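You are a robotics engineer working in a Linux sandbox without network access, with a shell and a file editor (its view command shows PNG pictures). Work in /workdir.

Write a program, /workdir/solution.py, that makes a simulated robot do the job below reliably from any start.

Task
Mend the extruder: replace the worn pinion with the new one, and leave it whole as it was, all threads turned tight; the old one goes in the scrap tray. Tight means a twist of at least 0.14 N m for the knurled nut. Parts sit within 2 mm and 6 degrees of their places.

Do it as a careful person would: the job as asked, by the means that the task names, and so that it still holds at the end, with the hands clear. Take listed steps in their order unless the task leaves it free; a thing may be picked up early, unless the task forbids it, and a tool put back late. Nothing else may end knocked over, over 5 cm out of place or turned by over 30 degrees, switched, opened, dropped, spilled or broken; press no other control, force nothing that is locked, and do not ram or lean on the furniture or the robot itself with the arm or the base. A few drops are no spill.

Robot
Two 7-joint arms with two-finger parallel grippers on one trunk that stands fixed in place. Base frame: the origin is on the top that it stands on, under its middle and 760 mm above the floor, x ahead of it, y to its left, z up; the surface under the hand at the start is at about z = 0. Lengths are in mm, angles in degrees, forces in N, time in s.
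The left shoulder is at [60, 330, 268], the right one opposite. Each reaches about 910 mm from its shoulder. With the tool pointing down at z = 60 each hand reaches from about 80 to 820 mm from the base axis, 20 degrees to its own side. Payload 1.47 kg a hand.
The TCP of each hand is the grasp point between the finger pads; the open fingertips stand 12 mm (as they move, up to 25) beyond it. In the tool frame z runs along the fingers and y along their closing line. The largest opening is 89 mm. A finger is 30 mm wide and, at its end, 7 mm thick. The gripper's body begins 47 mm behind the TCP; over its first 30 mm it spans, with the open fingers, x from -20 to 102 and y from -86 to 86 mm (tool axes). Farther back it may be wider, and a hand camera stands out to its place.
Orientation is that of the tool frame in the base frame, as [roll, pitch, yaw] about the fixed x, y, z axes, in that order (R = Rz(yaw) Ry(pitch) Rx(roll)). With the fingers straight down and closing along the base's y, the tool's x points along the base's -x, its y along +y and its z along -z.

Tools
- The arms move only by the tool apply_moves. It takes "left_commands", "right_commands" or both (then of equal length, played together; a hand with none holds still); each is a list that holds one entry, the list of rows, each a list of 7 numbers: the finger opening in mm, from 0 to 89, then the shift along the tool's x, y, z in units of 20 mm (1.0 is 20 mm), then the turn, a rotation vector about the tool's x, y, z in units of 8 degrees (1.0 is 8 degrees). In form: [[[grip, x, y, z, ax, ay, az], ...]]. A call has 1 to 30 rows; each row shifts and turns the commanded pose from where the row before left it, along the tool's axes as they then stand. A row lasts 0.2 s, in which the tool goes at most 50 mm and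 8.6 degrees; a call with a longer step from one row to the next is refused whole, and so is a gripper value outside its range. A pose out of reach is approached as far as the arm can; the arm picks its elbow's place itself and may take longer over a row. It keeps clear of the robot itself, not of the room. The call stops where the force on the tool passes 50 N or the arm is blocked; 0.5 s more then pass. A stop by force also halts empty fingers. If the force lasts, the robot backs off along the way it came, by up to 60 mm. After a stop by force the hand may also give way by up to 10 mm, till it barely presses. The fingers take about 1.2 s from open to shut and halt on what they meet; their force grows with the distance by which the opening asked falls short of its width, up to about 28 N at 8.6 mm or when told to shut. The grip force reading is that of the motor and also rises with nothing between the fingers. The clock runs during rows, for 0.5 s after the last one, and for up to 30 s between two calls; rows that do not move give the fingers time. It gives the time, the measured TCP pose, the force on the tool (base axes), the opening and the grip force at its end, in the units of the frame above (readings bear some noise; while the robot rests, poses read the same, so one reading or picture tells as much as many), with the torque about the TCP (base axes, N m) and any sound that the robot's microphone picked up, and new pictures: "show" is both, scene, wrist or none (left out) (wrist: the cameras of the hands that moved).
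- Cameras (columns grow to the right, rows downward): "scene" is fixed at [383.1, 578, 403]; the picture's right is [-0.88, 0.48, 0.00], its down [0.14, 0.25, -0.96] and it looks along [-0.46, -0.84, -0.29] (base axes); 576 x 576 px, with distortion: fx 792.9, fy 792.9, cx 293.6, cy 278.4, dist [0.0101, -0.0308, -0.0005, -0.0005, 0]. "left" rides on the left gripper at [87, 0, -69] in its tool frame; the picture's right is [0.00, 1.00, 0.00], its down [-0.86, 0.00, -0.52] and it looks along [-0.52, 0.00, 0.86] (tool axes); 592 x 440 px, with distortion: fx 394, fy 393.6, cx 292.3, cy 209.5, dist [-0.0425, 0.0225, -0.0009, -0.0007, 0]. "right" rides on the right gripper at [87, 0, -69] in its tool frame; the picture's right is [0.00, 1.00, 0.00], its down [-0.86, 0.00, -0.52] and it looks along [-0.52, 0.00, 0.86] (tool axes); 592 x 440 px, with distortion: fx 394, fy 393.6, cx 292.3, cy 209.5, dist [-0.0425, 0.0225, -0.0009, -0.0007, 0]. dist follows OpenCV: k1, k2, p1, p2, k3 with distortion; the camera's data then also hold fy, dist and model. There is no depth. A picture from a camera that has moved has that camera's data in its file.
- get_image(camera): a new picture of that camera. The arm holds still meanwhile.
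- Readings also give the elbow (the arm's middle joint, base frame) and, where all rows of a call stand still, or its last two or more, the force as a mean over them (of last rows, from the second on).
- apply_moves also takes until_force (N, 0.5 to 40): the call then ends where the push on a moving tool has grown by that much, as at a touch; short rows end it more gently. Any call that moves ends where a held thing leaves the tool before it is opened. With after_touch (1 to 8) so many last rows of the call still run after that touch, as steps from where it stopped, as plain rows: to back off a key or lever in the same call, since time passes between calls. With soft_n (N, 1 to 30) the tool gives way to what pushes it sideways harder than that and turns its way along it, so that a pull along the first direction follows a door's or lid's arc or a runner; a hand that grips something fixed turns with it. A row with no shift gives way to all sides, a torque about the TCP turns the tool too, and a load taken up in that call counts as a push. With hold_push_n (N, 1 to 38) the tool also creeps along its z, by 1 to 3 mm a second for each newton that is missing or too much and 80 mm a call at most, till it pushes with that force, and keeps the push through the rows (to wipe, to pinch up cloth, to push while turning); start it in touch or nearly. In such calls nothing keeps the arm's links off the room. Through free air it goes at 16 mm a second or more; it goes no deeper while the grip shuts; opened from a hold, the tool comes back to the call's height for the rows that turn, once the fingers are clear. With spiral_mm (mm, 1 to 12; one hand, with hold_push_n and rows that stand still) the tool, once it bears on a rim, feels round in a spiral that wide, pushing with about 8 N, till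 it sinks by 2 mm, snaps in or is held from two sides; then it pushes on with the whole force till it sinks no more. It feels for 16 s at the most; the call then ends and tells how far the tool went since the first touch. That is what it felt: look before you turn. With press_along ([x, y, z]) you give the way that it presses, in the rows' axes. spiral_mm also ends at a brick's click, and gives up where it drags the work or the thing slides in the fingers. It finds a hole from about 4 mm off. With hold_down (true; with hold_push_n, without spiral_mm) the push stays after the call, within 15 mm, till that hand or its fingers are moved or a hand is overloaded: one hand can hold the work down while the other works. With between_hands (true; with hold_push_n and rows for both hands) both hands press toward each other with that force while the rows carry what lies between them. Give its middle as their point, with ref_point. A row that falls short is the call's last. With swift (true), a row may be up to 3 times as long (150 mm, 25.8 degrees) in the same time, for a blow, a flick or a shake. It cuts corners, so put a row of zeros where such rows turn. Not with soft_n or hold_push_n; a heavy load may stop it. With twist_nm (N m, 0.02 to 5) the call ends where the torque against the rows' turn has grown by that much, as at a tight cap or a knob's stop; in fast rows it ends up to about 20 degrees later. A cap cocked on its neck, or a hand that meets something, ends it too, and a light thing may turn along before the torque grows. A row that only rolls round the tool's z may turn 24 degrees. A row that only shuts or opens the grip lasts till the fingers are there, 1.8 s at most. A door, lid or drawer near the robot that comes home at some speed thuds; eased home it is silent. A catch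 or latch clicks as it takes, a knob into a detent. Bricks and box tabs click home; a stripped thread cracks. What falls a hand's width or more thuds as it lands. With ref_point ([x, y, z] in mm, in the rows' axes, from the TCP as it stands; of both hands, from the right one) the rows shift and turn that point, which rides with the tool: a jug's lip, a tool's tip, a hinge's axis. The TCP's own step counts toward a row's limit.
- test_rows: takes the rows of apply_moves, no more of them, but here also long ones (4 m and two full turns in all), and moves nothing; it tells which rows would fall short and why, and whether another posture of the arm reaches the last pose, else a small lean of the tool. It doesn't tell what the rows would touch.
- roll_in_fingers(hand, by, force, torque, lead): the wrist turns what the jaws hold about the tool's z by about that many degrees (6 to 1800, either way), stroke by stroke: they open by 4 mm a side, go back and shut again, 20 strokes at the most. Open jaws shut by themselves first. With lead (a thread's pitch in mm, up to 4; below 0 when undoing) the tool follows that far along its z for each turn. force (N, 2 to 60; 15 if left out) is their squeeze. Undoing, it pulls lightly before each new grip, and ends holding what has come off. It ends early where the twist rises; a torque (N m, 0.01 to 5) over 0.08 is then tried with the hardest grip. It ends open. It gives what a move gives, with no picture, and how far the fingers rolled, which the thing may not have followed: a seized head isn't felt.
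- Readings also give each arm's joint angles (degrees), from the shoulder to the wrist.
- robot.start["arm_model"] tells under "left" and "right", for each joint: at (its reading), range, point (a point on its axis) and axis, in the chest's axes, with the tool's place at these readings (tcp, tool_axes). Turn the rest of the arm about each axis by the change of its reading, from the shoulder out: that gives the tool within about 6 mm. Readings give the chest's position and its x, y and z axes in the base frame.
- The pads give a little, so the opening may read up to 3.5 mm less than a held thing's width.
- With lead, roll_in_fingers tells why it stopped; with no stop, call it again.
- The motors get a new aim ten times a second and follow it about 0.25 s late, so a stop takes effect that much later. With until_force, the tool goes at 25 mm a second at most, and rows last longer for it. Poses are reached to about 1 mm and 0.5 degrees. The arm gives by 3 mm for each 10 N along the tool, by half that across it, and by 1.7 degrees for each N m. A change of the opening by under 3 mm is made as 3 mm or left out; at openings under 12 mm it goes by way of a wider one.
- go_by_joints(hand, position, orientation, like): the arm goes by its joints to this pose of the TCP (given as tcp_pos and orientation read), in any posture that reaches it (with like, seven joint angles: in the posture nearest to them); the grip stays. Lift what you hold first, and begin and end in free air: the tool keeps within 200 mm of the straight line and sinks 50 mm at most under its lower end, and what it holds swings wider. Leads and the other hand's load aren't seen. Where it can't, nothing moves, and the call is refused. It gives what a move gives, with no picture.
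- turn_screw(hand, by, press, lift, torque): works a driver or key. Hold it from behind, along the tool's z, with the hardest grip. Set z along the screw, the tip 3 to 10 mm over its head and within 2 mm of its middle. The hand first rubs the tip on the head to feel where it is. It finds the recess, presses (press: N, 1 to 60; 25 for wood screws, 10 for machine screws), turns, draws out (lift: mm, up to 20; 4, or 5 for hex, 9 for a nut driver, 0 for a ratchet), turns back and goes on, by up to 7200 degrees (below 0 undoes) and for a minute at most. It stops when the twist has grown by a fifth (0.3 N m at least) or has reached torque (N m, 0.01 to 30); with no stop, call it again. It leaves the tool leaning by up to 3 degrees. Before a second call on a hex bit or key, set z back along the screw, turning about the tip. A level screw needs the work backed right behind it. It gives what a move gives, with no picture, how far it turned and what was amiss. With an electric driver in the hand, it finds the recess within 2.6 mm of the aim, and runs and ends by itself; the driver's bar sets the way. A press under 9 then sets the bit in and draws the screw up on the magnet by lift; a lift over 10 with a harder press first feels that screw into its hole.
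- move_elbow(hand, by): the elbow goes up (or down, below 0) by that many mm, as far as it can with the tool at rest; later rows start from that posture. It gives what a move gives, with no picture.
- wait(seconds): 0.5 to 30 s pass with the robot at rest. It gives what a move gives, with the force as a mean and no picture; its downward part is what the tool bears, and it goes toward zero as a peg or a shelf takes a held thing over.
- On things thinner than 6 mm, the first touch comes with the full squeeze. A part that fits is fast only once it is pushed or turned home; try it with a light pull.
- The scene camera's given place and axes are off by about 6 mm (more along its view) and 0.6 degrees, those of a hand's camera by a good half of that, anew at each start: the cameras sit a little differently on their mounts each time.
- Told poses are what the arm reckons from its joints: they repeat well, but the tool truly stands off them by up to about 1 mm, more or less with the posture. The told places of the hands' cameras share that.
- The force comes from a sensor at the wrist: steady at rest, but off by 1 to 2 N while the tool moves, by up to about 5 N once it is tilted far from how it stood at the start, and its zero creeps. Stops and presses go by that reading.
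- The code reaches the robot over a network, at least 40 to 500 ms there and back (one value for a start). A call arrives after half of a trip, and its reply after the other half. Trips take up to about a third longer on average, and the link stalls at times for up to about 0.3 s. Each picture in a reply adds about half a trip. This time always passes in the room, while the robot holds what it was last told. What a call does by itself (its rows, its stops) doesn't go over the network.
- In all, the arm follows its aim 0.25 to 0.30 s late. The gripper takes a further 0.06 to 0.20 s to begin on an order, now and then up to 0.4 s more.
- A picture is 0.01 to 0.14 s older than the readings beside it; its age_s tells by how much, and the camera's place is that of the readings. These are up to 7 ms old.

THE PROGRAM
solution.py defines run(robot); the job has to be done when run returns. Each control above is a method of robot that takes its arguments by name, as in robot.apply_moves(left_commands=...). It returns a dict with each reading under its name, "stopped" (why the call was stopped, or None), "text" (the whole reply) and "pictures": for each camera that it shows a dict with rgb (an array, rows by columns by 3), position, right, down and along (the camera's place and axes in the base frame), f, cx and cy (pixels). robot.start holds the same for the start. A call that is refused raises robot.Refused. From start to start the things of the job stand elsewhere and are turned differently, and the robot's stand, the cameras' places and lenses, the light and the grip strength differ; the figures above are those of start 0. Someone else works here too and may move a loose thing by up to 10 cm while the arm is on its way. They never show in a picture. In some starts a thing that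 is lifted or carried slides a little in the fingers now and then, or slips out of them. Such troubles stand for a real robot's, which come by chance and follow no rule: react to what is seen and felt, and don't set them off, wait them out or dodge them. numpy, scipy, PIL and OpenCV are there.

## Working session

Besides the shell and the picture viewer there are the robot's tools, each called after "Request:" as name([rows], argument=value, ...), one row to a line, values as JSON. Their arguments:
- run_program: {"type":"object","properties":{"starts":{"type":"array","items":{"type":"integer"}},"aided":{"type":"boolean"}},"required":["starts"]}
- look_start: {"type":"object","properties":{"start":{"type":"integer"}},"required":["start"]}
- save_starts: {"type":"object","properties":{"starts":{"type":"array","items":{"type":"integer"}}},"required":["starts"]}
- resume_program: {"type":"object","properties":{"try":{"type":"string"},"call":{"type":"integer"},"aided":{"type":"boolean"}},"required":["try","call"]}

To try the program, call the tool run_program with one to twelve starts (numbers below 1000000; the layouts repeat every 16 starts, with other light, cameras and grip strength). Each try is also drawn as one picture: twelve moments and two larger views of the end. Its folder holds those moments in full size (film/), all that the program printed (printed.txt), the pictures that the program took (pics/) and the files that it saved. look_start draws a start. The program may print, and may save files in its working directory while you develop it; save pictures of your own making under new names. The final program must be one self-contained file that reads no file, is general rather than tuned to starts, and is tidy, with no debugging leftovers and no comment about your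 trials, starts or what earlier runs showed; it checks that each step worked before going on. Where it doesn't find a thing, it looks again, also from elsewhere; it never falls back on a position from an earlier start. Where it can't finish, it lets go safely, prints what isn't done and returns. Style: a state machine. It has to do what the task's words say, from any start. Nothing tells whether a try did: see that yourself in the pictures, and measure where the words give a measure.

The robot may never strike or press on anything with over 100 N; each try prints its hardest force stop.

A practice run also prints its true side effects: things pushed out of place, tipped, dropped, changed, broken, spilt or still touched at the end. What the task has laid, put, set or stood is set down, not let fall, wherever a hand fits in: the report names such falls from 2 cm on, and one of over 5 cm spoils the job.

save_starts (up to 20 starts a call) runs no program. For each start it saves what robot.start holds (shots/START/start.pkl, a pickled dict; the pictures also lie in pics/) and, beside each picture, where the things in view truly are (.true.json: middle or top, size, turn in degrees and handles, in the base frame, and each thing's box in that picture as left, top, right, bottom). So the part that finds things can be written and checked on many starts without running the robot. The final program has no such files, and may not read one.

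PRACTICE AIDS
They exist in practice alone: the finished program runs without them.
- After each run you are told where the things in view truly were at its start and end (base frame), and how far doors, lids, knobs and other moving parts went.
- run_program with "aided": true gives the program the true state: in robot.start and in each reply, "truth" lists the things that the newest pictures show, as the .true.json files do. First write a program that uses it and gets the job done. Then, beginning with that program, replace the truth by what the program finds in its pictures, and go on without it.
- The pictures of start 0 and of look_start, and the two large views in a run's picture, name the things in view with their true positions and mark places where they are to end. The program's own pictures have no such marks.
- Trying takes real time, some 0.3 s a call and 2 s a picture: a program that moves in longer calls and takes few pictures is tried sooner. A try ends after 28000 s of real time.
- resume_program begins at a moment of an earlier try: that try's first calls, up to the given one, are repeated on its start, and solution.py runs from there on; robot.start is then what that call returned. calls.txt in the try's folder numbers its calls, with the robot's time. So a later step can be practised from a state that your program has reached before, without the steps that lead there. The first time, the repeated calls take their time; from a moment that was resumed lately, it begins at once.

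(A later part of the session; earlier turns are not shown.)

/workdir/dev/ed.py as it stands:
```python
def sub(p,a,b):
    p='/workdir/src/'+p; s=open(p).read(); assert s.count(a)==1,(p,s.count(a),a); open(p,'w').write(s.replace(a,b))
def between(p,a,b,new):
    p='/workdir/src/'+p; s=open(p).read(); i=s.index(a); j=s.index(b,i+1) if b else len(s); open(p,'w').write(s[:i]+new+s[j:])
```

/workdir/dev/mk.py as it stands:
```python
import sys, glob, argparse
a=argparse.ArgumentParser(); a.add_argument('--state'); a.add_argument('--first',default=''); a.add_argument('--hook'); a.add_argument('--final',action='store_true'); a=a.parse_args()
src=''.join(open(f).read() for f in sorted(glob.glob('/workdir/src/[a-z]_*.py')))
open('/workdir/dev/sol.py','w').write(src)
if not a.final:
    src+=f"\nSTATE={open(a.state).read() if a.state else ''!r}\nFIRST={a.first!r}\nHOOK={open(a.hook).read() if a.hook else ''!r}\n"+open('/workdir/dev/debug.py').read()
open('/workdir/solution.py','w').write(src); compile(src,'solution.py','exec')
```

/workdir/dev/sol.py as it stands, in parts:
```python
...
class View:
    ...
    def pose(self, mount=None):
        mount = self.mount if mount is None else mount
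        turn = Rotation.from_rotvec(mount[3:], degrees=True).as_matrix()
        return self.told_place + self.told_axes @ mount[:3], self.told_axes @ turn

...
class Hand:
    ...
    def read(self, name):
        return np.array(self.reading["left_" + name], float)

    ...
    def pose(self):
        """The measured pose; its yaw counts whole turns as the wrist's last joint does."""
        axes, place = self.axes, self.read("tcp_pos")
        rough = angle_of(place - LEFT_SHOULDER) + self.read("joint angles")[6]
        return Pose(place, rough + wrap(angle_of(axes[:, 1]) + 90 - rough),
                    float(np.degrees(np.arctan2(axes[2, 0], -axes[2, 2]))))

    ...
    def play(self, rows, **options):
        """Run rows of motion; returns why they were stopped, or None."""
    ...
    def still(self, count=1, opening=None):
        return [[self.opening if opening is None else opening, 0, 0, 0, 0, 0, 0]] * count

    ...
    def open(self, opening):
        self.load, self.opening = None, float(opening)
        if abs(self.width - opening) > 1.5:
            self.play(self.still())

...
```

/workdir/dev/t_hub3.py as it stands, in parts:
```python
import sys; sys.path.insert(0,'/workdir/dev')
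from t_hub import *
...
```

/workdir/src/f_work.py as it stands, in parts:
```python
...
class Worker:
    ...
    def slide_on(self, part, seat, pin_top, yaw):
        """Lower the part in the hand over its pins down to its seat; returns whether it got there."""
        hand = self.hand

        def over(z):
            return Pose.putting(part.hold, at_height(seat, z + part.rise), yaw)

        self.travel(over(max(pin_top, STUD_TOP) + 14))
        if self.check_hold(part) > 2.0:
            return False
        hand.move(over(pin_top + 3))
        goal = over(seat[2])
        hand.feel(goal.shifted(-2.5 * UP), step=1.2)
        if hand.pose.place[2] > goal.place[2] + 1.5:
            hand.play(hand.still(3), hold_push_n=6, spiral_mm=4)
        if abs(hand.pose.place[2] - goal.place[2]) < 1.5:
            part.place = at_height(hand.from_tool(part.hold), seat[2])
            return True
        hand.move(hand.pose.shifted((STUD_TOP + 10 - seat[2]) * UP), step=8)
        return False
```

Request:
resume_program(try="runs/039_start143", call=473, aided=true)

```text
start 143: the program ran to its end; ended at 804 s after 3 calls; force stops 0; side effects: none; picture: runs/040_start143/film.png
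truly, at the start (base frame, mm): pinion middle [164.0, 31.0, 9.0], turned 107.0 degrees; extruder cover middle [132.0, -73.0, 72.0], turned -90.0 degrees; knurled nut middle [132.0, -43.0, 83.0], turned -90.0 degrees; knurled nut middle [132.0, -103.0, 83.0], turned -90.0 degrees; scrap top [28.0, -188.0, 4.0], turned -102.0 degrees; small monitor power switch middle [565.0, 95.0, 109.0], turned to -12.0 degrees (shut -12.0, open 12.0); charger front sprung contact middle [485.0, -113.0, 32.0], slid to -0.0 (shut 0.0, open 7.0); drill charging dock middle [485.0, -5.0, 12.0], turned -90.0 degrees; bench power supply power switch middle [398.0, -350.0, 64.0], turned to -12.0 degrees (shut -12.0, open 12.0); charger rear sprung contact middle [525.0, -113.0, 32.0], slid to -0.0 (shut 0.0, open 7.0); reflow hot plate start button middle [411.0, -508.0, 23.0], slid to -0.0 (shut 0.0, open 3.0); blinker board middle [300.0, -480.0, 4.0], turned -102.0 degrees; reflow hot plate power switch middle [410.0, -542.0, 22.0], turned to -12.0 degrees (shut -12.0, open 12.0); wire reel middle [370.0, -580.0, 14.0], turned -90.0 degrees; sensor board middle [235.0, -460.0, 4.0], turned -85.0 degrees; cell charger test button middle [440.0, -175.0, 38.0], slid to -0.0 (shut 0.0, open 3.0)
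truly, at the end (base frame, mm): extruder cover middle [132.0, -72.0, 72.0], turned -90.0 degrees; knurled nut middle [257.0, -74.0, 7.0], turned 107.0 degrees; knurled nut middle [404.0, -484.0, 11.0], turned -80.0 degrees; worn pinion middle [26.0, -193.0, 12.0], turned 179.0 degrees; scrap top [26.0, -194.0, 4.0], turned -105.0 degrees; extruder body middle [132.0, -73.0, 45.0], turned -90.0 degrees; lithium cell middle [248.0, -131.0, 9.0], turned -85.0 degrees; flux brush middle [215.0, -210.0, 10.0], turned -90.0 degrees; scrap tray middle [26.0, -194.0, 11.0], turned -105.0 degrees; driver board middle [255.0, -10.0, 4.0], turned -82.0 degrees; test cradle clamp middle [300.0, -243.0, 87.0], turned to 105.0 degrees (shut 0.0, open 105.0); lithium cell middle [311.0, -141.0, 9.0], turned -85.0 degrees; solder reel middle [262.0, 90.0, 36.0], turned -90.0 degrees; plywood tag middle [345.0, -20.0, 3.0], turned -96.0 degrees; test cradle middle [305.0, -310.0, 16.0], turned -90.0 degrees; soldering station power switch middle [310.0, 146.0, 59.0], turned to -12.0 degrees (shut -12.0, open 12.0)
truly, parts that move: small monitor power switch turns from -12 (shut) to 12 (open) degrees: -12 at the start, -12 to -12 on the way, -12 at the end; charger front sprung contact slides from 0 (shut) to 7 (open) mm: -0 at the start, -0 to -0 on the way, -0 at the end; bench power supply power switch turns from -12 (shut) to 12 (open) degrees: -12 at the start, -12 to -12 on the way, -12 at the end; charger rear sprung contact slides from 0 (shut) to 7 (open) mm: -0 at the start, -0 to -0 on the way, -0 at the end; reflow hot plate start button slides from 0 (shut) to 3 (open) mm: -0 at the start, -0 to -0 on the way, -0 at the end; reflow hot plate power switch turns from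 -12 (shut) to 12 (open) degrees: -12 at the start, -12 to -12 on the way, -12 at the end; cell charger test button slides from 0 (shut) to 3 (open) mm: -0 at the start, -0 to -0 on the way, -0 at the end; soldering station power switch turns from -12 (shut) to 12 (open) degrees: -12 at the start, -12 to -12 on the way, -12 at the end
start 798.9 [131.9, -103.7, 109.1] [179.7, 0.2, 70.0] [0.6, -0.8, -2.8] [-0.22, 0.04, 0.03] 21.2 None stopped in row 6 (left hand): the force on the tool changed by as much as was asked; the commanded pose now lies on the row's line, as far along as the tool got [('knurle', [257.0, -74.0, 7.0], 107.0, 0), ('knurle', [132.0, -101.0, 89.0], 87.0, 1)]
still 799.9 [132.1, -103.3, 110.7] [179.8, 0.0, 70.0] [-0.4, -0.7, 1.2] [-0.06, 0.04, 0.02] 21.2 None None [('knurle', [257.0, -74.0, 7.0], 107.0, 0), ('knurle', [132.0, -101.0, 90.0], 87.0, 1)]
open 801.4 [132.1, -103.3, 110.6] [179.8, 0.1, 70.0] [0.5, 0.2, 0.2] [0.0, 0.06, 0.02] 32.4 None None [('knurle', [257.0, -74.0, 7.0], 107.0, 0)]
up 803.3 [131.4, -103.0, 160.6] [179.9, 0.1, 69.9] [0.2, 0.2, 0.3] [-0.01, 0.02, 0.03] 32.4 None None [('knurle', [257.0, -74.0, 7.0], 107.0, 0)]
```

```bash
cd /workdir; cat > solution.py <<'EOF'
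import numpy as np
def show(tag, r):
    t=[(x['centre'], x['yaw'], x['tilt']) for x in r.get('truth',[]) if 'knurled' in x['name'] and x['centre'][0]<250]
    print(tag, r['t'], r['left_tcp_pos'], r['left_orientation'], r['left_contact_force'], r['left_torque'], r['left_grip_width'], r.get('heard'), (r.get('stopped') or '')[:60], r.get('the left tool went since the first touch'), t)
def run(robot):
    r=robot.apply_moves(left_commands=[[[0,0,0,0,0,0,0]]*8], hold_push_n=4, show='both'); show('press', r)
    r=robot.apply_moves(left_commands=[[[0,0,0,0,0,0,0]]*3], hold_push_n=6, spiral_mm=4, show='both'); show('spiral', r)
    r=robot.apply_moves(left_commands=[[[0,0,0,0,0,0,0]]*2], show='both'); show('still', r)
    r=robot.apply_moves(left_commands=[[[32,0,0,0,0,0,0]]], show='both'); show('open', r)
    r=robot.apply_moves(left_commands=[[[32,0,0,-.5,0,0,0]]*5], show='both'); show('up', r)
EOF
```

```text
(no output)
```

Request:
resume_program(try="runs/039_start143", call=473, aided=true)

```text
start 143: the program ran to its end; ended at 824 s after 5 calls; force stops 0; side effects: none; picture: runs/041_start143/film.png
truly, at the start (base frame, mm): pinion middle [164.0, 31.0, 9.0], turned 107.0 degrees; extruder cover middle [132.0, -73.0, 72.0], turned -90.0 degrees; knurled nut middle [132.0, -43.0, 83.0], turned -90.0 degrees; knurled nut middle [132.0, -103.0, 83.0], turned -90.0 degrees; scrap top [28.0, -188.0, 4.0], turned -102.0 degrees; small monitor power switch middle [565.0, 95.0, 109.0], turned to -12.0 degrees (shut -12.0, open 12.0); charger front sprung contact middle [485.0, -113.0, 32.0], slid to -0.0 (shut 0.0, open 7.0); drill charging dock middle [485.0, -5.0, 12.0], turned -90.0 degrees; bench power supply power switch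 middle [398.0, -350.0, 64.0], turned to -12.0 degrees (shut -12.0, open 12.0); charger rear sprung contact middle [525.0, -113.0, 32.0], slid to -0.0 (shut 0.0, open 7.0); reflow hot plate start button middle [411.0, -508.0, 23.0], slid to -0.0 (shut 0.0, open 3.0); blinker board middle [300.0, -480.0, 4.0], turned -102.0 degrees; reflow hot plate power switch middle [410.0, -542.0, 22.0], turned to -12.0 degrees (shut -12.0, open 12.0); wire reel middle [370.0, -580.0, 14.0], turned -90.0 degrees; sensor board middle [235.0, -460.0, 4.0], turned -85.0 degrees; cell charger test button middle [440.0, -175.0, 38.0], slid to -0.0 (shut 0.0, open 3.0)
truly, at the end (base frame, mm): extruder cover middle [132.0, -73.0, 72.0], turned -89.0 degrees; knurled nut middle [257.0, -74.0, 7.0], turned 107.0 degrees; knurled nut middle [133.0, -103.0, 88.0], turned 86.0 degrees; worn pinion middle [26.0, -193.0, 12.0], turned 179.0 degrees; scrap top [26.0, -194.0, 4.0], turned -105.0 degrees; extruder body middle [132.0, -73.0, 45.0], turned -89.0 degrees; lithium cell middle [248.0, -131.0, 9.0], turned -85.0 degrees; flux brush middle [215.0, -210.0, 10.0], turned -90.0 degrees; scrap tray middle [26.0, -194.0, 11.0], turned -105.0 degrees; driver board middle [255.0, -10.0, 4.0], turned -82.0 degrees; test cradle clamp middle [300.0, -243.0, 87.0], turned to 105.0 degrees (shut 0.0, open 105.0); lithium cell middle [311.0, -141.0, 9.0], turned -85.0 degrees; solder reel middle [262.0, 90.0, 36.0], turned -90.0 degrees; plywood tag middle [345.0, -20.0, 3.0], turned -96.0 degrees; test cradle middle [305.0, -310.0, 16.0], turned -90.0 degrees; soldering station power switch middle [310.0, 146.0, 59.0], turned to -12.0 degrees (shut -12.0, open 12.0)
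truly, parts that move: small monitor power switch turns from -12 (shut) to 12 (open) degrees: -12 at the start, -12 to -12 on the way, -12 at the end; charger front sprung contact slides from 0 (shut) to 7 (open) mm: -0 at the start, -0 to -0 on the way, -0 at the end; bench power supply power switch turns from -12 (shut) to 12 (open) degrees: -12 at the start, -12 to -12 on the way, -12 at the end; charger rear sprung contact slides from 0 (shut) to 7 (open) mm: -0 at the start, -0 to -0 on the way, -0 at the end; reflow hot plate start button slides from 0 (shut) to 3 (open) mm: -0 at the start, -0 to -0 on the way, -0 at the end; reflow hot plate power switch turns from -12 (shut) to 12 (open) degrees: -12 at the start, -12 to -12 on the way, -12 at the end; cell charger test button slides from 0 (shut) to 3 (open) mm: -0 at the start, -0 to -0 on the way, -0 at the end; test cradle clamp turns from 0 (shut) to 105 (open) degrees: 105 at the start, 105 to 105 on the way, 105 at the end
press 801.1 [132.2, -104.2, 108.3] [179.7, 0.1, 70.0] [0.2, -2.3, 2.0] [-0.08, 0.02, 0.02] 21.2 None  None [([132.0, -102.0, 88.0], 87.0, 1)]
spiral 818.4 [133.2, -105.2, 107.5] [-180.0, -0.3, 70.1] [0.2, -0.4, 4.5] [-0.04, 0.04, 0.02] 21.2 None  [0.7, -0.9, -0.1] [([133.0, -103.0, 88.0], 87.0, 0)]
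still 819.7 [133.1, -105.2, 107.5] [-180.0, -0.3, 70.1] [0.0, -0.1, 4.5] [-0.03, 0.04, 0.02] 21.2 None  None [([133.0, -103.0, 88.0], 87.0, 0)]
open 821.6 [133.1, -105.1, 107.5] [-179.9, -0.4, 70.0] [0.3, 0.2, 0.0] [-0.01, 0.03, 0.02] 32.4 None  None [([133.0, -103.0, 88.0], 86.0, 0)]
up 823.4 [132.2, -104.7, 156.1] [-179.9, -0.4, 70.0] [0.6, 0.2, 0.2] [-0.02, 0.06, 0.02] 32.4 None  None [([133.0, -103.0, 88.0], 86.0, 0)]
```

```bash
cd /workdir; cat > solution.py <<'EOF'
import numpy as np
def show(tag, r):
    t=[(x['centre'], x['yaw'], x['tilt']) for x in r.get('truth',[]) if 'knurled' in x['name'] and x['centre'][0]<250]
    print(tag, r['t'], r['left_tcp_pos'], r['left_orientation'], r['left_contact_force'], r['left_torque'], r['left_grip_width'], r.get('heard'), (r.get('stopped') or '')[:60], r.get('the left tool went since the first touch'), t)
def run(robot):
    r=robot.apply_moves(left_commands=[[[0,0,0,0,0,0,0]]*12], hold_push_n=5, soft_n=1, show='both'); show('press', r)
    r=robot.apply_moves(left_commands=[[[32,0,0,0,0,0,0]]], show='both'); show('open', r)
    r=robot.apply_moves(left_commands=[[[32,0,0,-.5,0,0,0]]*5], show='both'); show('up', r)
EOF
```

```text
(no output)
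```

Request:
resume_program(try="runs/039_start143", call=473, aided=true)

```text
start 143: the program ran to its end; ended at 806 s after 3 calls; force stops 0; side effects: none; picture: runs/042_start143/film.png
truly, at the start (base frame, mm): pinion middle [164.0, 31.0, 9.0], turned 107.0 degrees; extruder cover middle [132.0, -73.0, 72.0], turned -90.0 degrees; knurled nut middle [132.0, -43.0, 83.0], turned -90.0 degrees; knurled nut middle [132.0, -103.0, 83.0], turned -90.0 degrees; scrap top [28.0, -188.0, 4.0], turned -102.0 degrees; small monitor power switch middle [565.0, 95.0, 109.0], turned to -12.0 degrees (shut -12.0, open 12.0); charger front sprung contact middle [485.0, -113.0, 32.0], slid to -0.0 (shut 0.0, open 7.0); drill charging dock middle [485.0, -5.0, 12.0], turned -90.0 degrees; bench power supply power switch middle [398.0, -350.0, 64.0], turned to -12.0 degrees (shut -12.0, open 12.0); charger rear sprung contact middle [525.0, -113.0, 32.0], slid to -0.0 (shut 0.0, open 7.0); reflow hot plate start button middle [411.0, -508.0, 23.0], slid to -0.0 (shut 0.0, open 3.0); blinker board middle [300.0, -480.0, 4.0], turned -102.0 degrees; reflow hot plate power switch middle [410.0, -542.0, 22.0], turned to -12.0 degrees (shut -12.0, open 12.0); wire reel middle [370.0, -580.0, 14.0], turned -90.0 degrees; sensor board middle [235.0, -460.0, 4.0], turned -85.0 degrees; cell charger test button middle [440.0, -175.0, 38.0], slid to -0.0 (shut 0.0, open 3.0)
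truly, at the end (base frame, mm): extruder cover middle [132.0, -73.0, 72.0], turned -90.0 degrees; knurled nut middle [257.0, -74.0, 7.0], turned 107.0 degrees; knurled nut middle [132.0, -102.0, 88.0], turned 86.0 degrees; worn pinion middle [26.0, -193.0, 12.0], turned 179.0 degrees; scrap top [26.0, -194.0, 4.0], turned -105.0 degrees; extruder body middle [132.0, -73.0, 45.0], turned -90.0 degrees; lithium cell middle [248.0, -131.0, 9.0], turned -85.0 degrees; flux brush middle [215.0, -210.0, 10.0], turned -90.0 degrees; scrap tray middle [26.0, -194.0, 11.0], turned -105.0 degrees; driver board middle [255.0, -10.0, 4.0], turned -82.0 degrees; test cradle clamp middle [300.0, -243.0, 87.0], turned to 105.0 degrees (shut 0.0, open 105.0); lithium cell middle [311.0, -141.0, 9.0], turned -85.0 degrees; solder reel middle [262.0, 90.0, 36.0], turned -90.0 degrees; plywood tag middle [345.0, -20.0, 3.0], turned -96.0 degrees; test cradle middle [305.0, -310.0, 16.0], turned -90.0 degrees; soldering station power switch middle [310.0, 146.0, 59.0], turned to -12.0 degrees (shut -12.0, open 12.0)
truly, parts that move: small monitor power switch turns from -12 (shut) to 12 (open) degrees: -12 at the start, -12 to -12 on the way, -12 at the end; charger front sprung contact slides from 0 (shut) to 7 (open) mm: -0 at the start, -0 to -0 on the way, -0 at the end; bench power supply power switch turns from -12 (shut) to 12 (open) degrees: -12 at the start, -12 to -12 on the way, -12 at the end; charger rear sprung contact slides from 0 (shut) to 7 (open) mm: -0 at the start, -0 to -0 on the way, -0 at the end; reflow hot plate start button slides from 0 (shut) to 3 (open) mm: -0 at the start, -0 to -0 on the way, -0 at the end; reflow hot plate power switch turns from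 -12 (shut) to 12 (open) degrees: -12 at the start, -12 to -12 on the way, -12 at the end; cell charger test button slides from 0 (shut) to 3 (open) mm: -0 at the start, -0 to -0 on the way, -0 at the end; test cradle clamp turns from 0 (shut) to 105 (open) degrees: 105 at the start, 105 to 105 on the way, 105 at the end
press 801.9 [132.3, -104.8, 108.0] [-179.8, -1.1, 69.8] [-0.1, -0.5, 4.9] [-0.09, 0.07, 0.02] 21.2 None  None [([132.0, -102.0, 88.0], 87.0, 0)]
open 803.8 [132.3, -104.7, 108.0] [-179.8, -1.1, 69.8] [0.4, 0.2, 0.1] [-0.03, 0.05, 0.03] 32.4 None  None [([132.0, -102.0, 88.0], 86.0, 0)]
up 805.7 [131.3, -105.2, 155.0] [-179.5, -1.5, 69.7] [0.3, 0.7, 0.2] [-0.09, 0.03, 0.02] 32.4 None  None [([132.0, -102.0, 88.0], 86.0, 0)]
```

```bash
cd /workdir; cat > /tmp/e2.py <<'EOF'
import sys; sys.path.insert(0,'/workdir/dev')
from ed import sub
sub('f_work.py','''        """Lower the part in the hand over its pins down to its seat; returns whether it got there."""
''','''        """Lower the part in the hand over its pins down to its seat; returns whether it got there.

        A nut only just covers its stud's tip, so it is eased into line with a light press that yields sideways.
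        """
''')
sub('f_work.py','''        if abs(hand.pose.place[2] - goal.place[2]) < 1.5:
''','''        if abs(hand.pose.place[2] - goal.place[2]) < 1.5:
            if part in self.nuts:
                hand.play(hand.still(12), hold_push_n=5, soft_n=1)
''')
EOF
python3 /tmp/e2.py; sed -n 371,700p runs/039_start20/log.txt | sed -E 's/ +/ /g' | grep -E "inspect|close_on|choose .* 60 ->|until_force': 4|!!" | sed -E 's/\[P\(.*\) \[P.*/&/; s/ \[P\([^)]*\) P\(.*//; s/hold \[[^]]*\]//; s/stopped in row ([0-9]+).*/STOP\1/' | cut -c1-200 | head -50; grep "pic" runs/039_start20/log.txt | sed -n '60,400p' | grep -o "wornp[^ ]*" | uniq -c
```

```text
 inspect <worn pinion [142. -18. 50.] -176.1 lying > [141. -19. 50.] -> True
 choose [120] 28.00 60 -> [P([142.6 -14.8 79.5] -101 15)
 356 740.7 7 [143.3, -11.0, 95.1] [-179.9, -14.9, -101.1] F [0.3, -0.7, 0.5] Tz 0.0 w 28.1 J7 -39.9 {'until_force': 4.0} STOP3
 close_on <worn pinion [142. -18. 50.] -176.1 lying > P([142.6 -14.8 79.5] -101 15) 28.00 -> False
 inspect <worn pinion [141. -18. 50.] 5.5 lying > [141. -19. 50.] -> True
 choose [120] 28.00 60 -> [P([139.2 -28.8 76.5] 80 0)
 383 804.1 8 [138.5, -28.6, 90.1] [-180.0, 0.3, 80.3] F [0.0, 0.1, 1.5] Tz 0.03 w 28.1 J7 155.3 {'until_force': 4.0} STOP4
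 close_on <worn pinion [141. -18. 50.] 5.5 lying > P([139.2 -28.8 76.5] 80 0) 28.00 -> False
 inspect <worn pinion [141. -17. 50.] 4.5 lying > [141. -18. 50.] -> True
 choose [120] 28.00 60 -> [P([139.9 -13.9 80.7] -70 30)
 411 865.9 8 [139.7, -12.4, 84.9] [-179.8, -29.8, -70.9] F [0.2, 0.8, 1.2] Tz -0.02 w 28.1 J7 31.3 {'until_force': 4.0} STOP8
 close_on <worn pinion [141. -17. 50.] 4.5 lying > P([139.9 -13.9 80.7] -70 30) 28.00 -> False
 inspect <worn pinion [142. -19. 50.] -168.8 lying > [142. -21. 50.] -> True
 choose [120] 28.00 60 -> [P([138.9 -17.9 80.7] -19 30)
!! pick Blocked("the hand was stopped on its way: STOP7
!! on_scrap_worn Blocked("the hand was stopped on its way: STOP7
 choose [120] 28.00 60 -> [P([144.1 -21.5 80.7] -229 30)
 448 955.4 8 [148.4, -27.3, 93.6] [180.0, -29.9, 131.4] F [0.3, 0.1, 2.0] Tz 0.01 w 28.3 J7 -161.9 {'until_force': 4.0} STOP4
 close_on <worn pinion [142. -19. 50.] -168.8 lying > P([144.1 -21.5 80.7] -229 30) 28.00 -> False
 inspect <worn pinion [144. -17. 50.] -168.3 lying > [143. -20. 50.] -> True
 choose [120] 28.00 60 -> [P([146.9 -15.5 80.7] -153 30)
 490 1036.4 8 [154.9, -11.3, 96.2] [179.7, -29.9, -153.2] F [1.1, -0.2, 1.1] Tz -0.03 w 28.3 J7 -93.5 {'until_force': 4.0} STOP2
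 close_on <worn pinion [144. -17. 50.] -168.3 lying > P([146.9 -15.5 80.7] -153 30) 28.00 -> False
 inspect <worn pinion [51. -3. 0.] -168.3 lying > [51. -3. 0.] -> False
 inspect <worn pinion [144. -18. 50.] -167.2 lying > [142. -20. 50.] -> True
 choose [120] 28.00 60 -> [P([154.5 -21.3 76.5] -17 0)
 583 1172.5 8 [154.9, -21.6, 92.3] [-179.9, 0.1, -17.2] F [0.5, -0.5, 0.7] Tz 0.01 w 28.3 J7 62.9 {'until_force': 4.0} STOP3
 close_on <worn pinion [144. -18. 50.] -167.2 lying > P([154.5 -21.3 76.5] -17 0) 28.00 -> False
 inspect <worn pinion [50. -4. 0.] -167.2 lying > [50. -4. 0.] -> False
 inspect <worn pinion [143. -18. 50.] -169.0 lying > [143. -20. 50.] -> True
 choose [120] 28.00 60 -> [P([139.4 -28.4 76.5] 71 0)
 675 1311.3 7 [139.4, -28.2, 90.4] [179.8, 0.1, 71.1] F [0.3, -0.3, 0.9] Tz 0.01 w 28.3 J7 151.7 {'until_force': 4.0} STOP4
 close_on <worn pinion [143. -18. 50.] -169.0 lying > P([139.4 -28.4 76.5] 71 0) 28.00 -> False
      3 wornp[143,-20,58]-175/90
      7 wornp[143,-23,58]-168/90
     12 wornp[145,-21,58]-168/90
     60 wornp[144,-21,58]-168/90
     45 wornp[150,-17,58]-170/90
     12 wornp[149,-18,58]-170/90
     22 wornp[148,-20,58]-170/90
```

```bash
cd /workdir; python3 dev/mk.py --final; python3 - <<'EOF'
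import ast,re,collections
s=open('solution.py').read(); t=ast.parse(s)
words=collections.Counter(re.findall(r'[A-Za-z_]\w*',s))
names=set()
for n in ast.walk(t):
    if isinstance(n,(ast.FunctionDef,ast.ClassDef)): names.add(n.name)
    if isinstance(n,ast.Name) and isinstance(n.ctx,ast.Store): names.add(n.id)
    if isinstance(n,ast.alias): names.add(n.asname or n.name)
    if isinstance(n,ast.Attribute) and isinstance(n.ctx,ast.Store): names.add(n.attr)
print('once:',[n for n in names if words[n]==1 and not n.startswith('on_')])
# unused locals / args
for f in ast.walk(t):
    if isinstance(f,ast.FunctionDef):
        st={n.id for n in ast.walk(f) if isinstance(n,ast.Name) and isinstance(n.ctx,ast.Store)}|{a.arg for a in f.args.args}
        ld={n.id for n in ast.walk(f) if isinstance(n,ast.Name) and isinstance(n.ctx,ast.Load)}
        u=st-ld-{'_','self'}
        if u: print(f.name,u)
print('long:',[(i+1,len(l)) for i,l in enumerate(s.split('\n')) if len(l)>120]); print(len(s.split('\n')))
print([l for l in s.split('\n') if re.search(r'truth|open\(.*["\']|import os|trial|start \d',l)])
EOF
tail -c 200 solution.py | cat -A | tail -3; cp solution.py final_v2.py
```

```text
once: []
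long: []
1834
[]
$
def run(robot):$
    Repair(robot).run()$
```

Request:
run_program(starts=[202,203,204,205,206,207])

```text
start 202: the program ran to its end; ended at 763 s after 438 calls; force stops 0; side effects: none; picture: runs/043_start202/film.png
truly, at the start (base frame, mm): idler roller middle [132.0, -36.0, 58.0], turned -90.0 degrees; pinion middle [175.0, 104.0, 9.0], turned -54.0 degrees; extruder cover middle [132.0, -23.0, 72.0], turned -90.0 degrees; knurled nut middle [132.0, 7.0, 83.0], turned -90.0 degrees; knurled nut middle [132.0, -53.0, 83.0], turned -90.0 degrees; worn pinion middle [132.0, -20.0, 59.0], turned -90.0 degrees; scrap top [129.0, -163.0, 4.0], turned -115.0 degrees; small monitor power switch middle [565.0, 145.0, 109.0], turned to -12.0 degrees (shut -12.0, open 12.0); soldering station middle [374.0, 240.0, 45.0], turned -90.0 degrees; test cradle clamp middle [300.0, -193.0, 87.0], turned to 105.0 degrees (shut 0.0, open 105.0); drill charging dock middle [485.0, 45.0, 12.0], turned -90.0 degrees; small monitor middle [565.0, 355.0, 160.0], turned -90.0 degrees; charger front sprung contact middle [485.0, -62.0, 32.0], slid to -0.0 (shut 0.0, open 7.0); solder reel middle [262.0, 140.0, 36.0], turned -90.0 degrees; plywood tag middle [345.0, 30.0, 3.0], turned -96.0 degrees; bench power supply volts dial middle [394.0, -238.0, 62.0], turned to 0.0 degrees (shut 0.0, open 270.0)
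truly, at the end (base frame, mm): idler roller middle [132.0, -36.0, 58.0], turned -96.0 degrees; pinion middle [132.0, -20.0, 59.0], turned -86.0 degrees; extruder cover middle [132.0, -23.0, 72.0], turned -91.0 degrees; knurled nut middle [133.0, 7.0, 83.0], turned 83.0 degrees; knurled nut middle [131.0, -53.0, 83.0], turned 82.0 degrees; worn pinion middle [130.0, -163.0, 13.0], turned -90.0 degrees; scrap top [129.0, -163.0, 4.0], turned -115.0 degrees; extruder body middle [132.0, -23.0, 45.0], turned -91.0 degrees; lithium cell middle [248.0, -81.0, 9.0], turned -85.0 degrees; test cradle clamp middle [300.0, -193.0, 87.0], turned to 105.0 degrees (shut 0.0, open 105.0); driver board middle [255.0, 40.0, 4.0], turned -82.0 degrees; lithium cell middle [311.0, -91.0, 9.0], turned -85.0 degrees; solder reel middle [262.0, 140.0, 36.0], turned -90.0 degrees; flux brush middle [215.0, -160.0, 10.0], turned -90.0 degrees; plywood tag middle [345.0, 30.0, 3.0], turned -96.0 degrees; scrap tray middle [129.0, -163.0, 11.0], turned -115.0 degrees
truly, parts that move: small monitor power switch turns from -12 (shut) to 12 (open) degrees: -12 at the start, -12 to -12 on the way, -12 at the end; test cradle clamp turns from 0 (shut) to 105 (open) degrees: 105 at the start, 105 to 105 on the way, 105 at the end; charger front sprung contact slides from 0 (shut) to 7 (open) mm: -0 at the start, -0 to -0 on the way, -0 at the end; bench power supply volts dial turns from 0 (shut) to 270 (open) degrees: 0 at the start, 0 to 0 on the way, 0 at the end; charger rear sprung contact slides from 0 (shut) to 7 (open) mm: -0 at the start, -0 to -0 on the way, -0 at the end; soldering station power switch turns from -12 (shut) to 12 (open) degrees: -12 at the start, -12 to -12 on the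 way, -12 at the end; soldering station heat dial turns from 0 (shut) to 180 (open) degrees: 0 at the start, 0 to 0 on the way, 0 at the end; cell charger test button slides from 0 (shut) to 3 (open) mm: -0 at the start, -0 to -0 on the way, -0 at the end
A nut is tight at 0.23 N m.
A nut is tight at 0.31 N m.
The extruder is mended, and the worn pinion is in the scrap tray.

start 203: the program ran to its end; ended at 769 s after 527 calls; force stops 0; side effects: none; picture: runs/043_start203/film.png
truly, at the start (base frame, mm): idler roller middle [132.0, -86.0, 58.0], turned -90.0 degrees; pinion middle [245.0, -65.0, 9.0], turned 126.0 degrees; extruder cover middle [132.0, -73.0, 72.0], turned -90.0 degrees; knurled nut middle [132.0, -43.0, 83.0], turned -90.0 degrees; knurled nut middle [132.0, -103.0, 83.0], turned -90.0 degrees; worn pinion middle [132.0, -70.0, 59.0], turned -90.0 degrees; small monitor power switch middle [565.0, 95.0, 109.0], turned to -12.0 degrees (shut -12.0, open 12.0); charger front sprung contact middle [485.0, -113.0, 32.0], slid to -0.0 (shut 0.0, open 7.0); drill charging dock middle [485.0, -5.0, 12.0], turned -90.0 degrees; charger rear sprung contact middle [525.0, -113.0, 32.0], slid to -0.0 (shut 0.0, open 7.0); bench power supply power switch middle [398.0, -350.0, 64.0], turned to -12.0 degrees (shut -12.0, open 12.0); cell charger test button middle [440.0, -175.0, 38.0], slid to -0.0 (shut 0.0, open 3.0); cell charger middle [485.0, -145.0, 21.0], turned -90.0 degrees; bench power supply middle [481.0, -310.0, 75.0], turned -90.0 degrees; plywood tag middle [345.0, -20.0, 3.0], turned -96.0 degrees; soldering station power switch middle [310.0, 146.0, 59.0], turned to -12.0 degrees (shut -12.0, open 12.0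)
truly, at the end (base frame, mm): idler roller middle [132.0, -86.0, 58.0], turned -92.0 degrees; pinion middle [132.0, -70.0, 59.0], turned 129.0 degrees; extruder cover middle [131.0, -73.0, 72.0], turned -90.0 degrees; knurled nut middle [132.0, -43.0, 83.0], turned 104.0 degrees; knurled nut middle [132.0, -103.0, 83.0], turned 88.0 degrees; worn pinion middle [63.0, -191.0, 13.0], turned -132.0 degrees; scrap top [77.0, -202.0, 4.0], turned -101.0 degrees; extruder body middle [132.0, -73.0, 45.0], turned -90.0 degrees; solder reel middle [262.0, 90.0, 36.0], turned -90.0 degrees; driver board middle [255.0, -10.0, 4.0], turned -82.0 degrees; soldering station power switch middle [310.0, 146.0, 59.0], turned to -12.0 degrees (shut -12.0, open 12.0); lithium cell middle [248.0, -131.0, 9.0], turned -85.0 degrees; plywood tag middle [345.0, -20.0, 3.0], turned -96.0 degrees; lithium cell middle [311.0, -141.0, 9.0], turned -85.0 degrees; test cradle clamp middle [300.0, -243.0, 87.0], turned to 105.0 degrees (shut 0.0, open 105.0); flux brush middle [215.0, -210.0, 10.0], turned -90.0 degrees
truly, parts that move: small monitor power switch turns from -12 (shut) to 12 (open) degrees: -12 at the start, -12 to -12 on the way, -12 at the end; charger front sprung contact slides from 0 (shut) to 7 (open) mm: -0 at the start, -0 to -0 on the way, -0 at the end; charger rear sprung contact slides from 0 (shut) to 7 (open) mm: -0 at the start, -0 to -0 on the way, -0 at the end; bench power supply power switch turns from -12 (shut) to 12 (open) degrees: -12 at the start, -12 to -12 on the way, -12 at the end; cell charger test button slides from 0 (shut) to 3 (open) mm: -0 at the start, -0 to -0 on the way, -0 at the end; soldering station power switch turns from -12 (shut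) to 12 (open) degrees: -12 at the start, -12 to -12 on the way, -12 at the end; soldering station heat dial turns from 0 (shut) to 180 (open) degrees: 0 at the start, 0 to 0 on the way, 0 at the end; test cradle clamp turns from 0 (shut) to 105 (open) degrees: 105 at the start, 105 to 105 on the way, 105 at the end
A nut is tight at 0.22 N m.
A nut is tight at 0.21 N m.
The extruder is mended, and the worn pinion is in the scrap tray.

start 204: the program ran to its end; ended at 788 s after 432 calls; force stops 0; side effects: none; picture: runs/043_start204/film.png
truly, at the start (base frame, mm): idler roller middle [132.0, 14.0, 58.0], turned -90.0 degrees; pinion middle [178.0, -118.0, 9.0], turned -33.0 degrees; extruder cover middle [132.0, 27.0, 72.0], turned -90.0 degrees; knurled nut middle [132.0, 57.0, 83.0], turned -90.0 degrees; knurled nut middle [132.0, -3.0, 83.0], turned -90.0 degrees; worn pinion middle [132.0, 30.0, 59.0], turned -90.0 degrees; scrap top [63.0, -135.0, 4.0], turned -119.0 degrees; small monitor power switch middle [565.0, 195.0, 109.0], turned to -12.0 degrees (shut -12.0, open 12.0); bench power supply power switch middle [398.0, -250.0, 64.0], turned to -12.0 degrees (shut -12.0, open 12.0); bench power supply volts dial middle [394.0, -188.0, 62.0], turned to 0.0 degrees (shut 0.0, open 270.0); bench power supply middle [481.0, -210.0, 75.0], turned -90.0 degrees; test cradle clamp middle [300.0, -143.0, 87.0], turned to 105.0 degrees (shut 0.0, open 105.0); red banana plug middle [343.0, -230.0, 33.0], turned -90.0 degrees; black banana plug middle [343.0, -190.0, 33.0], turned -90.0 degrees; red test lead middle [361.0, -271.0, 15.0]; drill charging dock middle [485.0, 95.0, 12.0], turned -90.0 degrees
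truly, at the end (base frame, mm): pinion middle [132.0, 30.0, 59.0], turned 87.0 degrees; extruder cover middle [132.0, 27.0, 72.0], turned -91.0 degrees; knurled nut middle [132.0, 57.0, 83.0], turned 52.0 degrees; knurled nut middle [131.0, -3.0, 83.0], turned 73.0 degrees; worn pinion middle [65.0, -136.0, 13.0], turned -90.0 degrees; scrap top [63.0, -136.0, 4.0], turned -119.0 degrees; test cradle clamp middle [300.0, -143.0, 87.0], turned to 105.0 degrees (shut 0.0, open 105.0); extruder body middle [132.0, 27.0, 45.0], turned -91.0 degrees; lithium cell middle [248.0, -31.0, 9.0], turned -85.0 degrees; flux brush middle [215.0, -110.0, 10.0], turned -90.0 degrees; lithium cell middle [311.0, -41.0, 9.0], turned -85.0 degrees; driver board middle [255.0, 90.0, 4.0], turned -82.0 degrees; plywood tag middle [345.0, 80.0, 3.0], turned -96.0 degrees; solder reel middle [262.0, 190.0, 36.0], turned -90.0 degrees; heat gun middle [325.0, -685.0, 97.0], turned -90.0 degrees; scrap tray middle [63.0, -136.0, 11.0], turned -119.0 degrees
truly, parts that move: small monitor power switch turns from -12 (shut) to 12 (open) degrees: -12 at the start, -12 to -12 on the way, -12 at the end; bench power supply power switch turns from -12 (shut) to 12 (open) degrees: -12 at the start, -12 to -12 on the way, -12 at the end; bench power supply volts dial turns from 0 (shut) to 270 (open) degrees: 0 at the start, 0 to 0 on the way, 0 at the end; test cradle clamp turns from 0 (shut) to 105 (open) degrees: 105 at the start, 105 to 105 on the way, 105 at the end; charger front sprung contact slides from 0 (shut) to 7 (open) mm: -0 at the start, -0 to -0 on the way, -0 at the end; soldering station power switch turns from -12 (shut) to 12 (open) degrees: -12 at the start, -12 to -12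 on the way, -12 at the end; charger rear sprung contact slides from 0 (shut) to 7 (open) mm: -0 at the start, -0 to -0 on the way, -0 at the end; cell charger test button slides from 0 (shut) to 3 (open) mm: -0 at the start, -0 to -0 on the way, -0 at the end
Setback while trying to take off the cover: the cover slipped out of the fingers
A nut is tight at 0.21 N m.
A nut is tight at 0.26 N m.
The extruder is mended, and the worn pinion is in the scrap tray.

start 205: the program ran to its end; ended at 828 s after 627 calls; force stops 0; side effects: none; picture: runs/043_start205/film.png
truly, at the start (base frame, mm): idler roller middle [132.0, -36.0, 58.0], turned -90.0 degrees; pinion middle [67.0, 169.0, 9.0], turned 94.0 degrees; extruder cover middle [132.0, -23.0, 72.0], turned -90.0 degrees; knurled nut middle [132.0, 7.0, 83.0], turned -90.0 degrees; knurled nut middle [132.0, -53.0, 83.0], turned -90.0 degrees; worn pinion middle [132.0, -20.0, 59.0], turned -90.0 degrees; scrap top [62.0, -179.0, 4.0], turned -75.0 degrees; bench power supply volts dial middle [394.0, -238.0, 62.0], turned to 0.0 degrees (shut 0.0, open 270.0); test cradle clamp middle [300.0, -193.0, 87.0], turned to 105.0 degrees (shut 0.0, open 105.0); bench power supply middle [481.0, -260.0, 75.0], turned -90.0 degrees; bench power supply power switch middle [398.0, -300.0, 64.0], turned to -12.0 degrees (shut -12.0, open 12.0); black banana plug middle [343.0, -240.0, 33.0], turned -90.0 degrees; cell charger test button middle [440.0, -125.0, 38.0], slid to -0.0 (shut 0.0, open 3.0); red banana plug middle [343.0, -280.0, 33.0], turned -90.0 degrees; black test lead middle [362.0, -199.0, 15.0]; small monitor power switch middle [565.0, 145.0, 109.0], turned to -12.0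 degrees (shut -12.0, open 12.0)
truly, at the end (base frame, mm): idler roller middle [132.0, -36.0, 58.0], turned -87.0 degrees; pinion middle [132.0, -20.0, 59.0], turned -70.0 degrees; extruder cover middle [132.0, -23.0, 72.0], turned -91.0 degrees; knurled nut middle [132.0, 7.0, 83.0], turned 74.0 degrees; knurled nut middle [131.0, -53.0, 83.0], turned 78.0 degrees; worn pinion middle [63.0, -178.0, 13.0], turned -135.0 degrees; scrap top [62.0, -179.0, 4.0], turned -75.0 degrees; extruder body middle [132.0, -23.0, 45.0], turned -91.0 degrees; lithium cell middle [248.0, -81.0, 9.0], turned -85.0 degrees; test cradle clamp middle [300.0, -193.0, 87.0], turned to 105.0 degrees (shut 0.0, open 105.0); lithium cell middle [311.0, -91.0, 9.0], turned -85.0 degrees; solder reel middle [262.0, 140.0, 36.0], turned -90.0 degrees; flux brush middle [215.0, -160.0, 10.0], turned -90.0 degrees; heat gun middle [325.0, -735.0, 97.0], turned -90.0 degrees; scrap tray middle [62.0, -179.0, 11.0], turned -75.0 degrees; test cradle middle [305.0, -260.0, 16.0], turned -90.0 degrees
truly, parts that move: bench power supply volts dial turns from 0 (shut) to 270 (open) degrees: 0 at the start, 0 to 0 on the way, 0 at the end; test cradle clamp turns from 0 (shut) to 105 (open) degrees: 105 at the start, 105 to 105 on the way, 105 at the end; bench power supply power switch turns from -12 (shut) to 12 (open) degrees: -12 at the start, -12 to -12 on the way, -12 at the end; cell charger test button slides from 0 (shut) to 3 (open) mm: -0 at the start, -0 to -0 on the way, -0 at the end; small monitor power switch turns from -12 (shut) to 12 (open) degrees: -12 at the start, -12 to -12 on the way, -12 at the end; soldering station power switch turns from -12 (shut) to 12 (open)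 degrees: -12 at the start, -12 to -12 on the way, -12 at the end; soldering station heat dial turns from 0 (shut) to 180 (open) degrees: 0 at the start, 0 to 0 on the way, 0 at the end; charger front sprung contact slides from 0 (shut) to 7 (open) mm: -0 at the start, -0 to -0 on the way, -0 at the end
A nut is tight at 0.23 N m.
A nut is tight at 0.21 N m.
The extruder is mended, and the worn pinion is in the scrap tray.

start 206: the program ran to its end; ended at 743 s after 437 calls; force stops 0; side effects: none; picture: runs/043_start206/film.png
truly, at the start (base frame, mm): pinion middle [47.0, -60.0, 9.0], turned 45.0 degrees; extruder cover middle [132.0, -23.0, 72.0], turned -90.0 degrees; knurled nut middle [132.0, 7.0, 83.0], turned -90.0 degrees; knurled nut middle [132.0, -53.0, 83.0], turned -90.0 degrees; scrap top [78.0, -147.0, 4.0], turned -60.0 degrees; fume extractor rotor middle [533.0, -610.0, 108.0], turned to -0.0 degrees (shut 0.0, open 360.0); reflow hot plate middle [490.0, -440.0, 32.0], turned -90.0 degrees; reflow hot plate start button middle [411.0, -458.0, 23.0], slid to -0.0 (shut 0.0, open 3.0); reflow hot plate power switch middle [410.0, -492.0, 22.0], turned to -12.0 degrees (shut -12.0, open 12.0); bench power supply middle [481.0, -260.0, 75.0], turned -90.0 degrees; fume extractor middle [535.0, -610.0, 87.0], turned -90.0 degrees; small monitor power switch middle [565.0, 145.0, 109.0], turned to -12.0 degrees (shut -12.0, open 12.0); bench power supply volts dial middle [394.0, -238.0, 62.0], turned to 0.0 degrees (shut 0.0, open 270.0); charger front sprung contact middle [485.0, -63.0, 32.0], slid to -0.0 (shut 0.0, open 7.0); red test lead middle [361.0, -321.0, 15.0]; charger rear sprung contact middle [525.0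, -63.0, 32.0], slid to -0.0 (shut 0.0, open 7.0)
truly, at the end (base frame, mm): extruder cover middle [132.0, -23.0, 72.0], turned -92.0 degrees; knurled nut middle [132.0, 7.0, 83.0], turned 89.0 degrees; knurled nut middle [131.0, -53.0, 83.0], turned 107.0 degrees; worn pinion middle [79.0, -147.0, 13.0], turned -90.0 degrees; scrap top [78.0, -147.0, 4.0], turned -60.0 degrees; extruder body middle [132.0, -23.0, 45.0], turned -91.0 degrees; lithium cell middle [248.0, -81.0, 9.0], turned -85.0 degrees; test cradle clamp middle [300.0, -193.0, 87.0], turned to 105.0 degrees (shut 0.0, open 105.0); driver board middle [255.0, 40.0, 4.0], turned -82.0 degrees; lithium cell middle [311.0, -91.0, 9.0], turned -85.0 degrees; solder reel middle [262.0, 140.0, 36.0], turned -90.0 degrees; flux brush middle [215.0, -160.0, 10.0], turned -90.0 degrees; plywood tag middle [345.0, 30.0, 3.0], turned -96.0 degrees; soldering station power switch middle [310.0, 196.0, 59.0], turned to -12.0 degrees (shut -12.0, open 12.0); heat gun middle [325.0, -735.0, 97.0], turned -90.0 degrees; scrap tray middle [78.0, -147.0, 11.0], turned -60.0 degrees
truly, parts that move: fume extractor rotor turns from 0 (shut) to 360 (open) degrees: -0 at the start, -0 to -0 on the way, -0 at the end; reflow hot plate start button slides from 0 (shut) to 3 (open) mm: -0 at the start, -0 to -0 on the way, -0 at the end; reflow hot plate power switch turns from -12 (shut) to 12 (open) degrees: -12 at the start, -12 to -12 on the way, -12 at the end; small monitor power switch turns from -12 (shut) to 12 (open) degrees: -12 at the start, -12 to -12 on the way, -12 at the end; bench power supply volts dial turns from 0 (shut) to 270 (open) degrees: 0 at the start, 0 to 0 on the way, 0 at the end; charger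 front sprung contact slides from 0 (shut) to 7 (open) mm: -0 at the start, -0 to -0 on the way, -0 at the end; charger rear sprung contact slides from 0 (shut) to 7 (open) mm: -0 at the start, -0 to -0 on the way, -0 at the end; cell charger test button slides from 0 (shut) to 3 (open) mm: -0 at the start, -0 to -0 on the way, -0 at the end
A nut is tight at 0.22 N m.
A nut is tight at 0.28 N m.
The extruder is mended, and the worn pinion is in the scrap tray.

start 207: the program ran to its end; ended at 735 s after 407 calls; force stops 0; side effects: none; picture: runs/043_start207/film.png
truly, at the start (base frame, mm): pinion middle [164.0, 31.0, 9.0], turned 107.0 degrees; extruder cover middle [132.0, -73.0, 72.0], turned -90.0 degrees; knurled nut middle [132.0, -43.0, 83.0], turned -90.0 degrees; knurled nut middle [132.0, -103.0, 83.0], turned -90.0 degrees; worn pinion middle [132.0, -70.0, 59.0], turned -90.0 degrees; scrap top [28.0, -188.0, 4.0], turned -102.0 degrees; charger front sprung contact middle [485.0, -113.0, 32.0], slid to -0.0 (shut 0.0, open 7.0); small monitor power switch middle [565.0, 95.0, 109.0], turned to -12.0 degrees (shut -12.0, open 12.0); plywood tag middle [345.0, -20.0, 3.0], turned -96.0 degrees; cell charger test button middle [440.0, -175.0, 38.0], slid to -0.0 (shut 0.0, open 3.0); drill charging dock middle [485.0, -5.0, 12.0], turned -90.0 degrees; charger rear sprung contact middle [525.0, -113.0, 32.0], slid to -0.0 (shut 0.0, open 7.0); test cradle clamp middle [300.0, -243.0, 87.0], turned to 105.0 degrees (shut 0.0, open 105.0); soldering station power switch middle [310.0, 146.0, 59.0], turned to -12.0 degrees (shut -12.0, open 12.0); cell charger middle [485.0, -145.0, 21.0], turned -90.0 degrees; lithium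 cell middle [311.0, -141.0, 9.0], turned -85.0 degrees
truly, at the end (base frame, mm): pinion middle [132.0, -70.0, 59.0], turned -61.0 degrees; extruder cover middle [132.0, -73.0, 72.0], turned -91.0 degrees; knurled nut middle [132.0, -43.0, 83.0], turned 58.0 degrees; knurled nut middle [132.0, -103.0, 83.0], turned 75.0 degrees; worn pinion middle [29.0, -187.0, 13.0], turned -136.0 degrees; scrap top [28.0, -188.0, 4.0], turned -102.0 degrees; extruder body middle [132.0, -73.0, 45.0], turned -91.0 degrees; solder reel middle [262.0, 90.0, 36.0], turned -90.0 degrees; driver board middle [255.0, -10.0, 4.0], turned -82.0 degrees; soldering station power switch middle [310.0, 146.0, 59.0], turned to -12.0 degrees (shut -12.0, open 12.0); lithium cell middle [248.0, -131.0, 9.0], turned -85.0 degrees; plywood tag middle [345.0, -20.0, 3.0], turned -96.0 degrees; lithium cell middle [311.0, -141.0, 9.0], turned -85.0 degrees; test cradle clamp middle [300.0, -243.0, 87.0], turned to 105.0 degrees (shut 0.0, open 105.0); flux brush middle [215.0, -210.0, 10.0], turned -90.0 degrees; heat gun middle [325.0, -785.0, 97.0], turned -90.0 degrees
truly, parts that move: charger front sprung contact slides from 0 (shut) to 7 (open) mm: -0 at the start, -0 to -0 on the way, -0 at the end; small monitor power switch turns from -12 (shut) to 12 (open) degrees: -12 at the start, -12 to -12 on the way, -12 at the end; cell charger test button slides from 0 (shut) to 3 (open) mm: -0 at the start, -0 to -0 on the way, -0 at the end; charger rear sprung contact slides from 0 (shut) to 7 (open) mm: -0 at the start, -0 to -0 on the way, -0 at the end; test cradle clamp turns from 0 (shut) to 105 (open) degrees: 105 at the start, 105 to 105 on the way, 105 at the end; soldering station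 power switch turns from -12 (shut) to 12 (open) degrees: -12 at the start, -12 to -12 on the way, -12 at the end; soldering station heat dial turns from 0 (shut) to 180 (open) degrees: 0 at the start, 0 to 0 on the way, 0 at the end; heat gun trigger slides from 0 (shut) to 8 (open) mm: -0 at the start, -0 to -0 on the way, -0 at the end
A nut is tight at 0.23 N m.
A nut is tight at 0.23 N m.
The extruder is mended, and the worn pinion is in the scrap tray.
```

```bash
cd /workdir; cmp solution.py final_v2.py && echo same; ls runs/043_start206 runs/043_start206/film; ls runs/043_start206/pics | wc -l
```

```text
same
runs/043_start206:
calls.txt
film
film.png
pics
printed.txt
solution.py

runs/043_start206/film:
00_0s.png
01_25s.png
02_66s.png
03_89s.png
04_131s.png
05_169s.png
06_238s.png
07_300s.png
08_415s.png
09_516s.png
10_674s.png
11_743s.png
112
```

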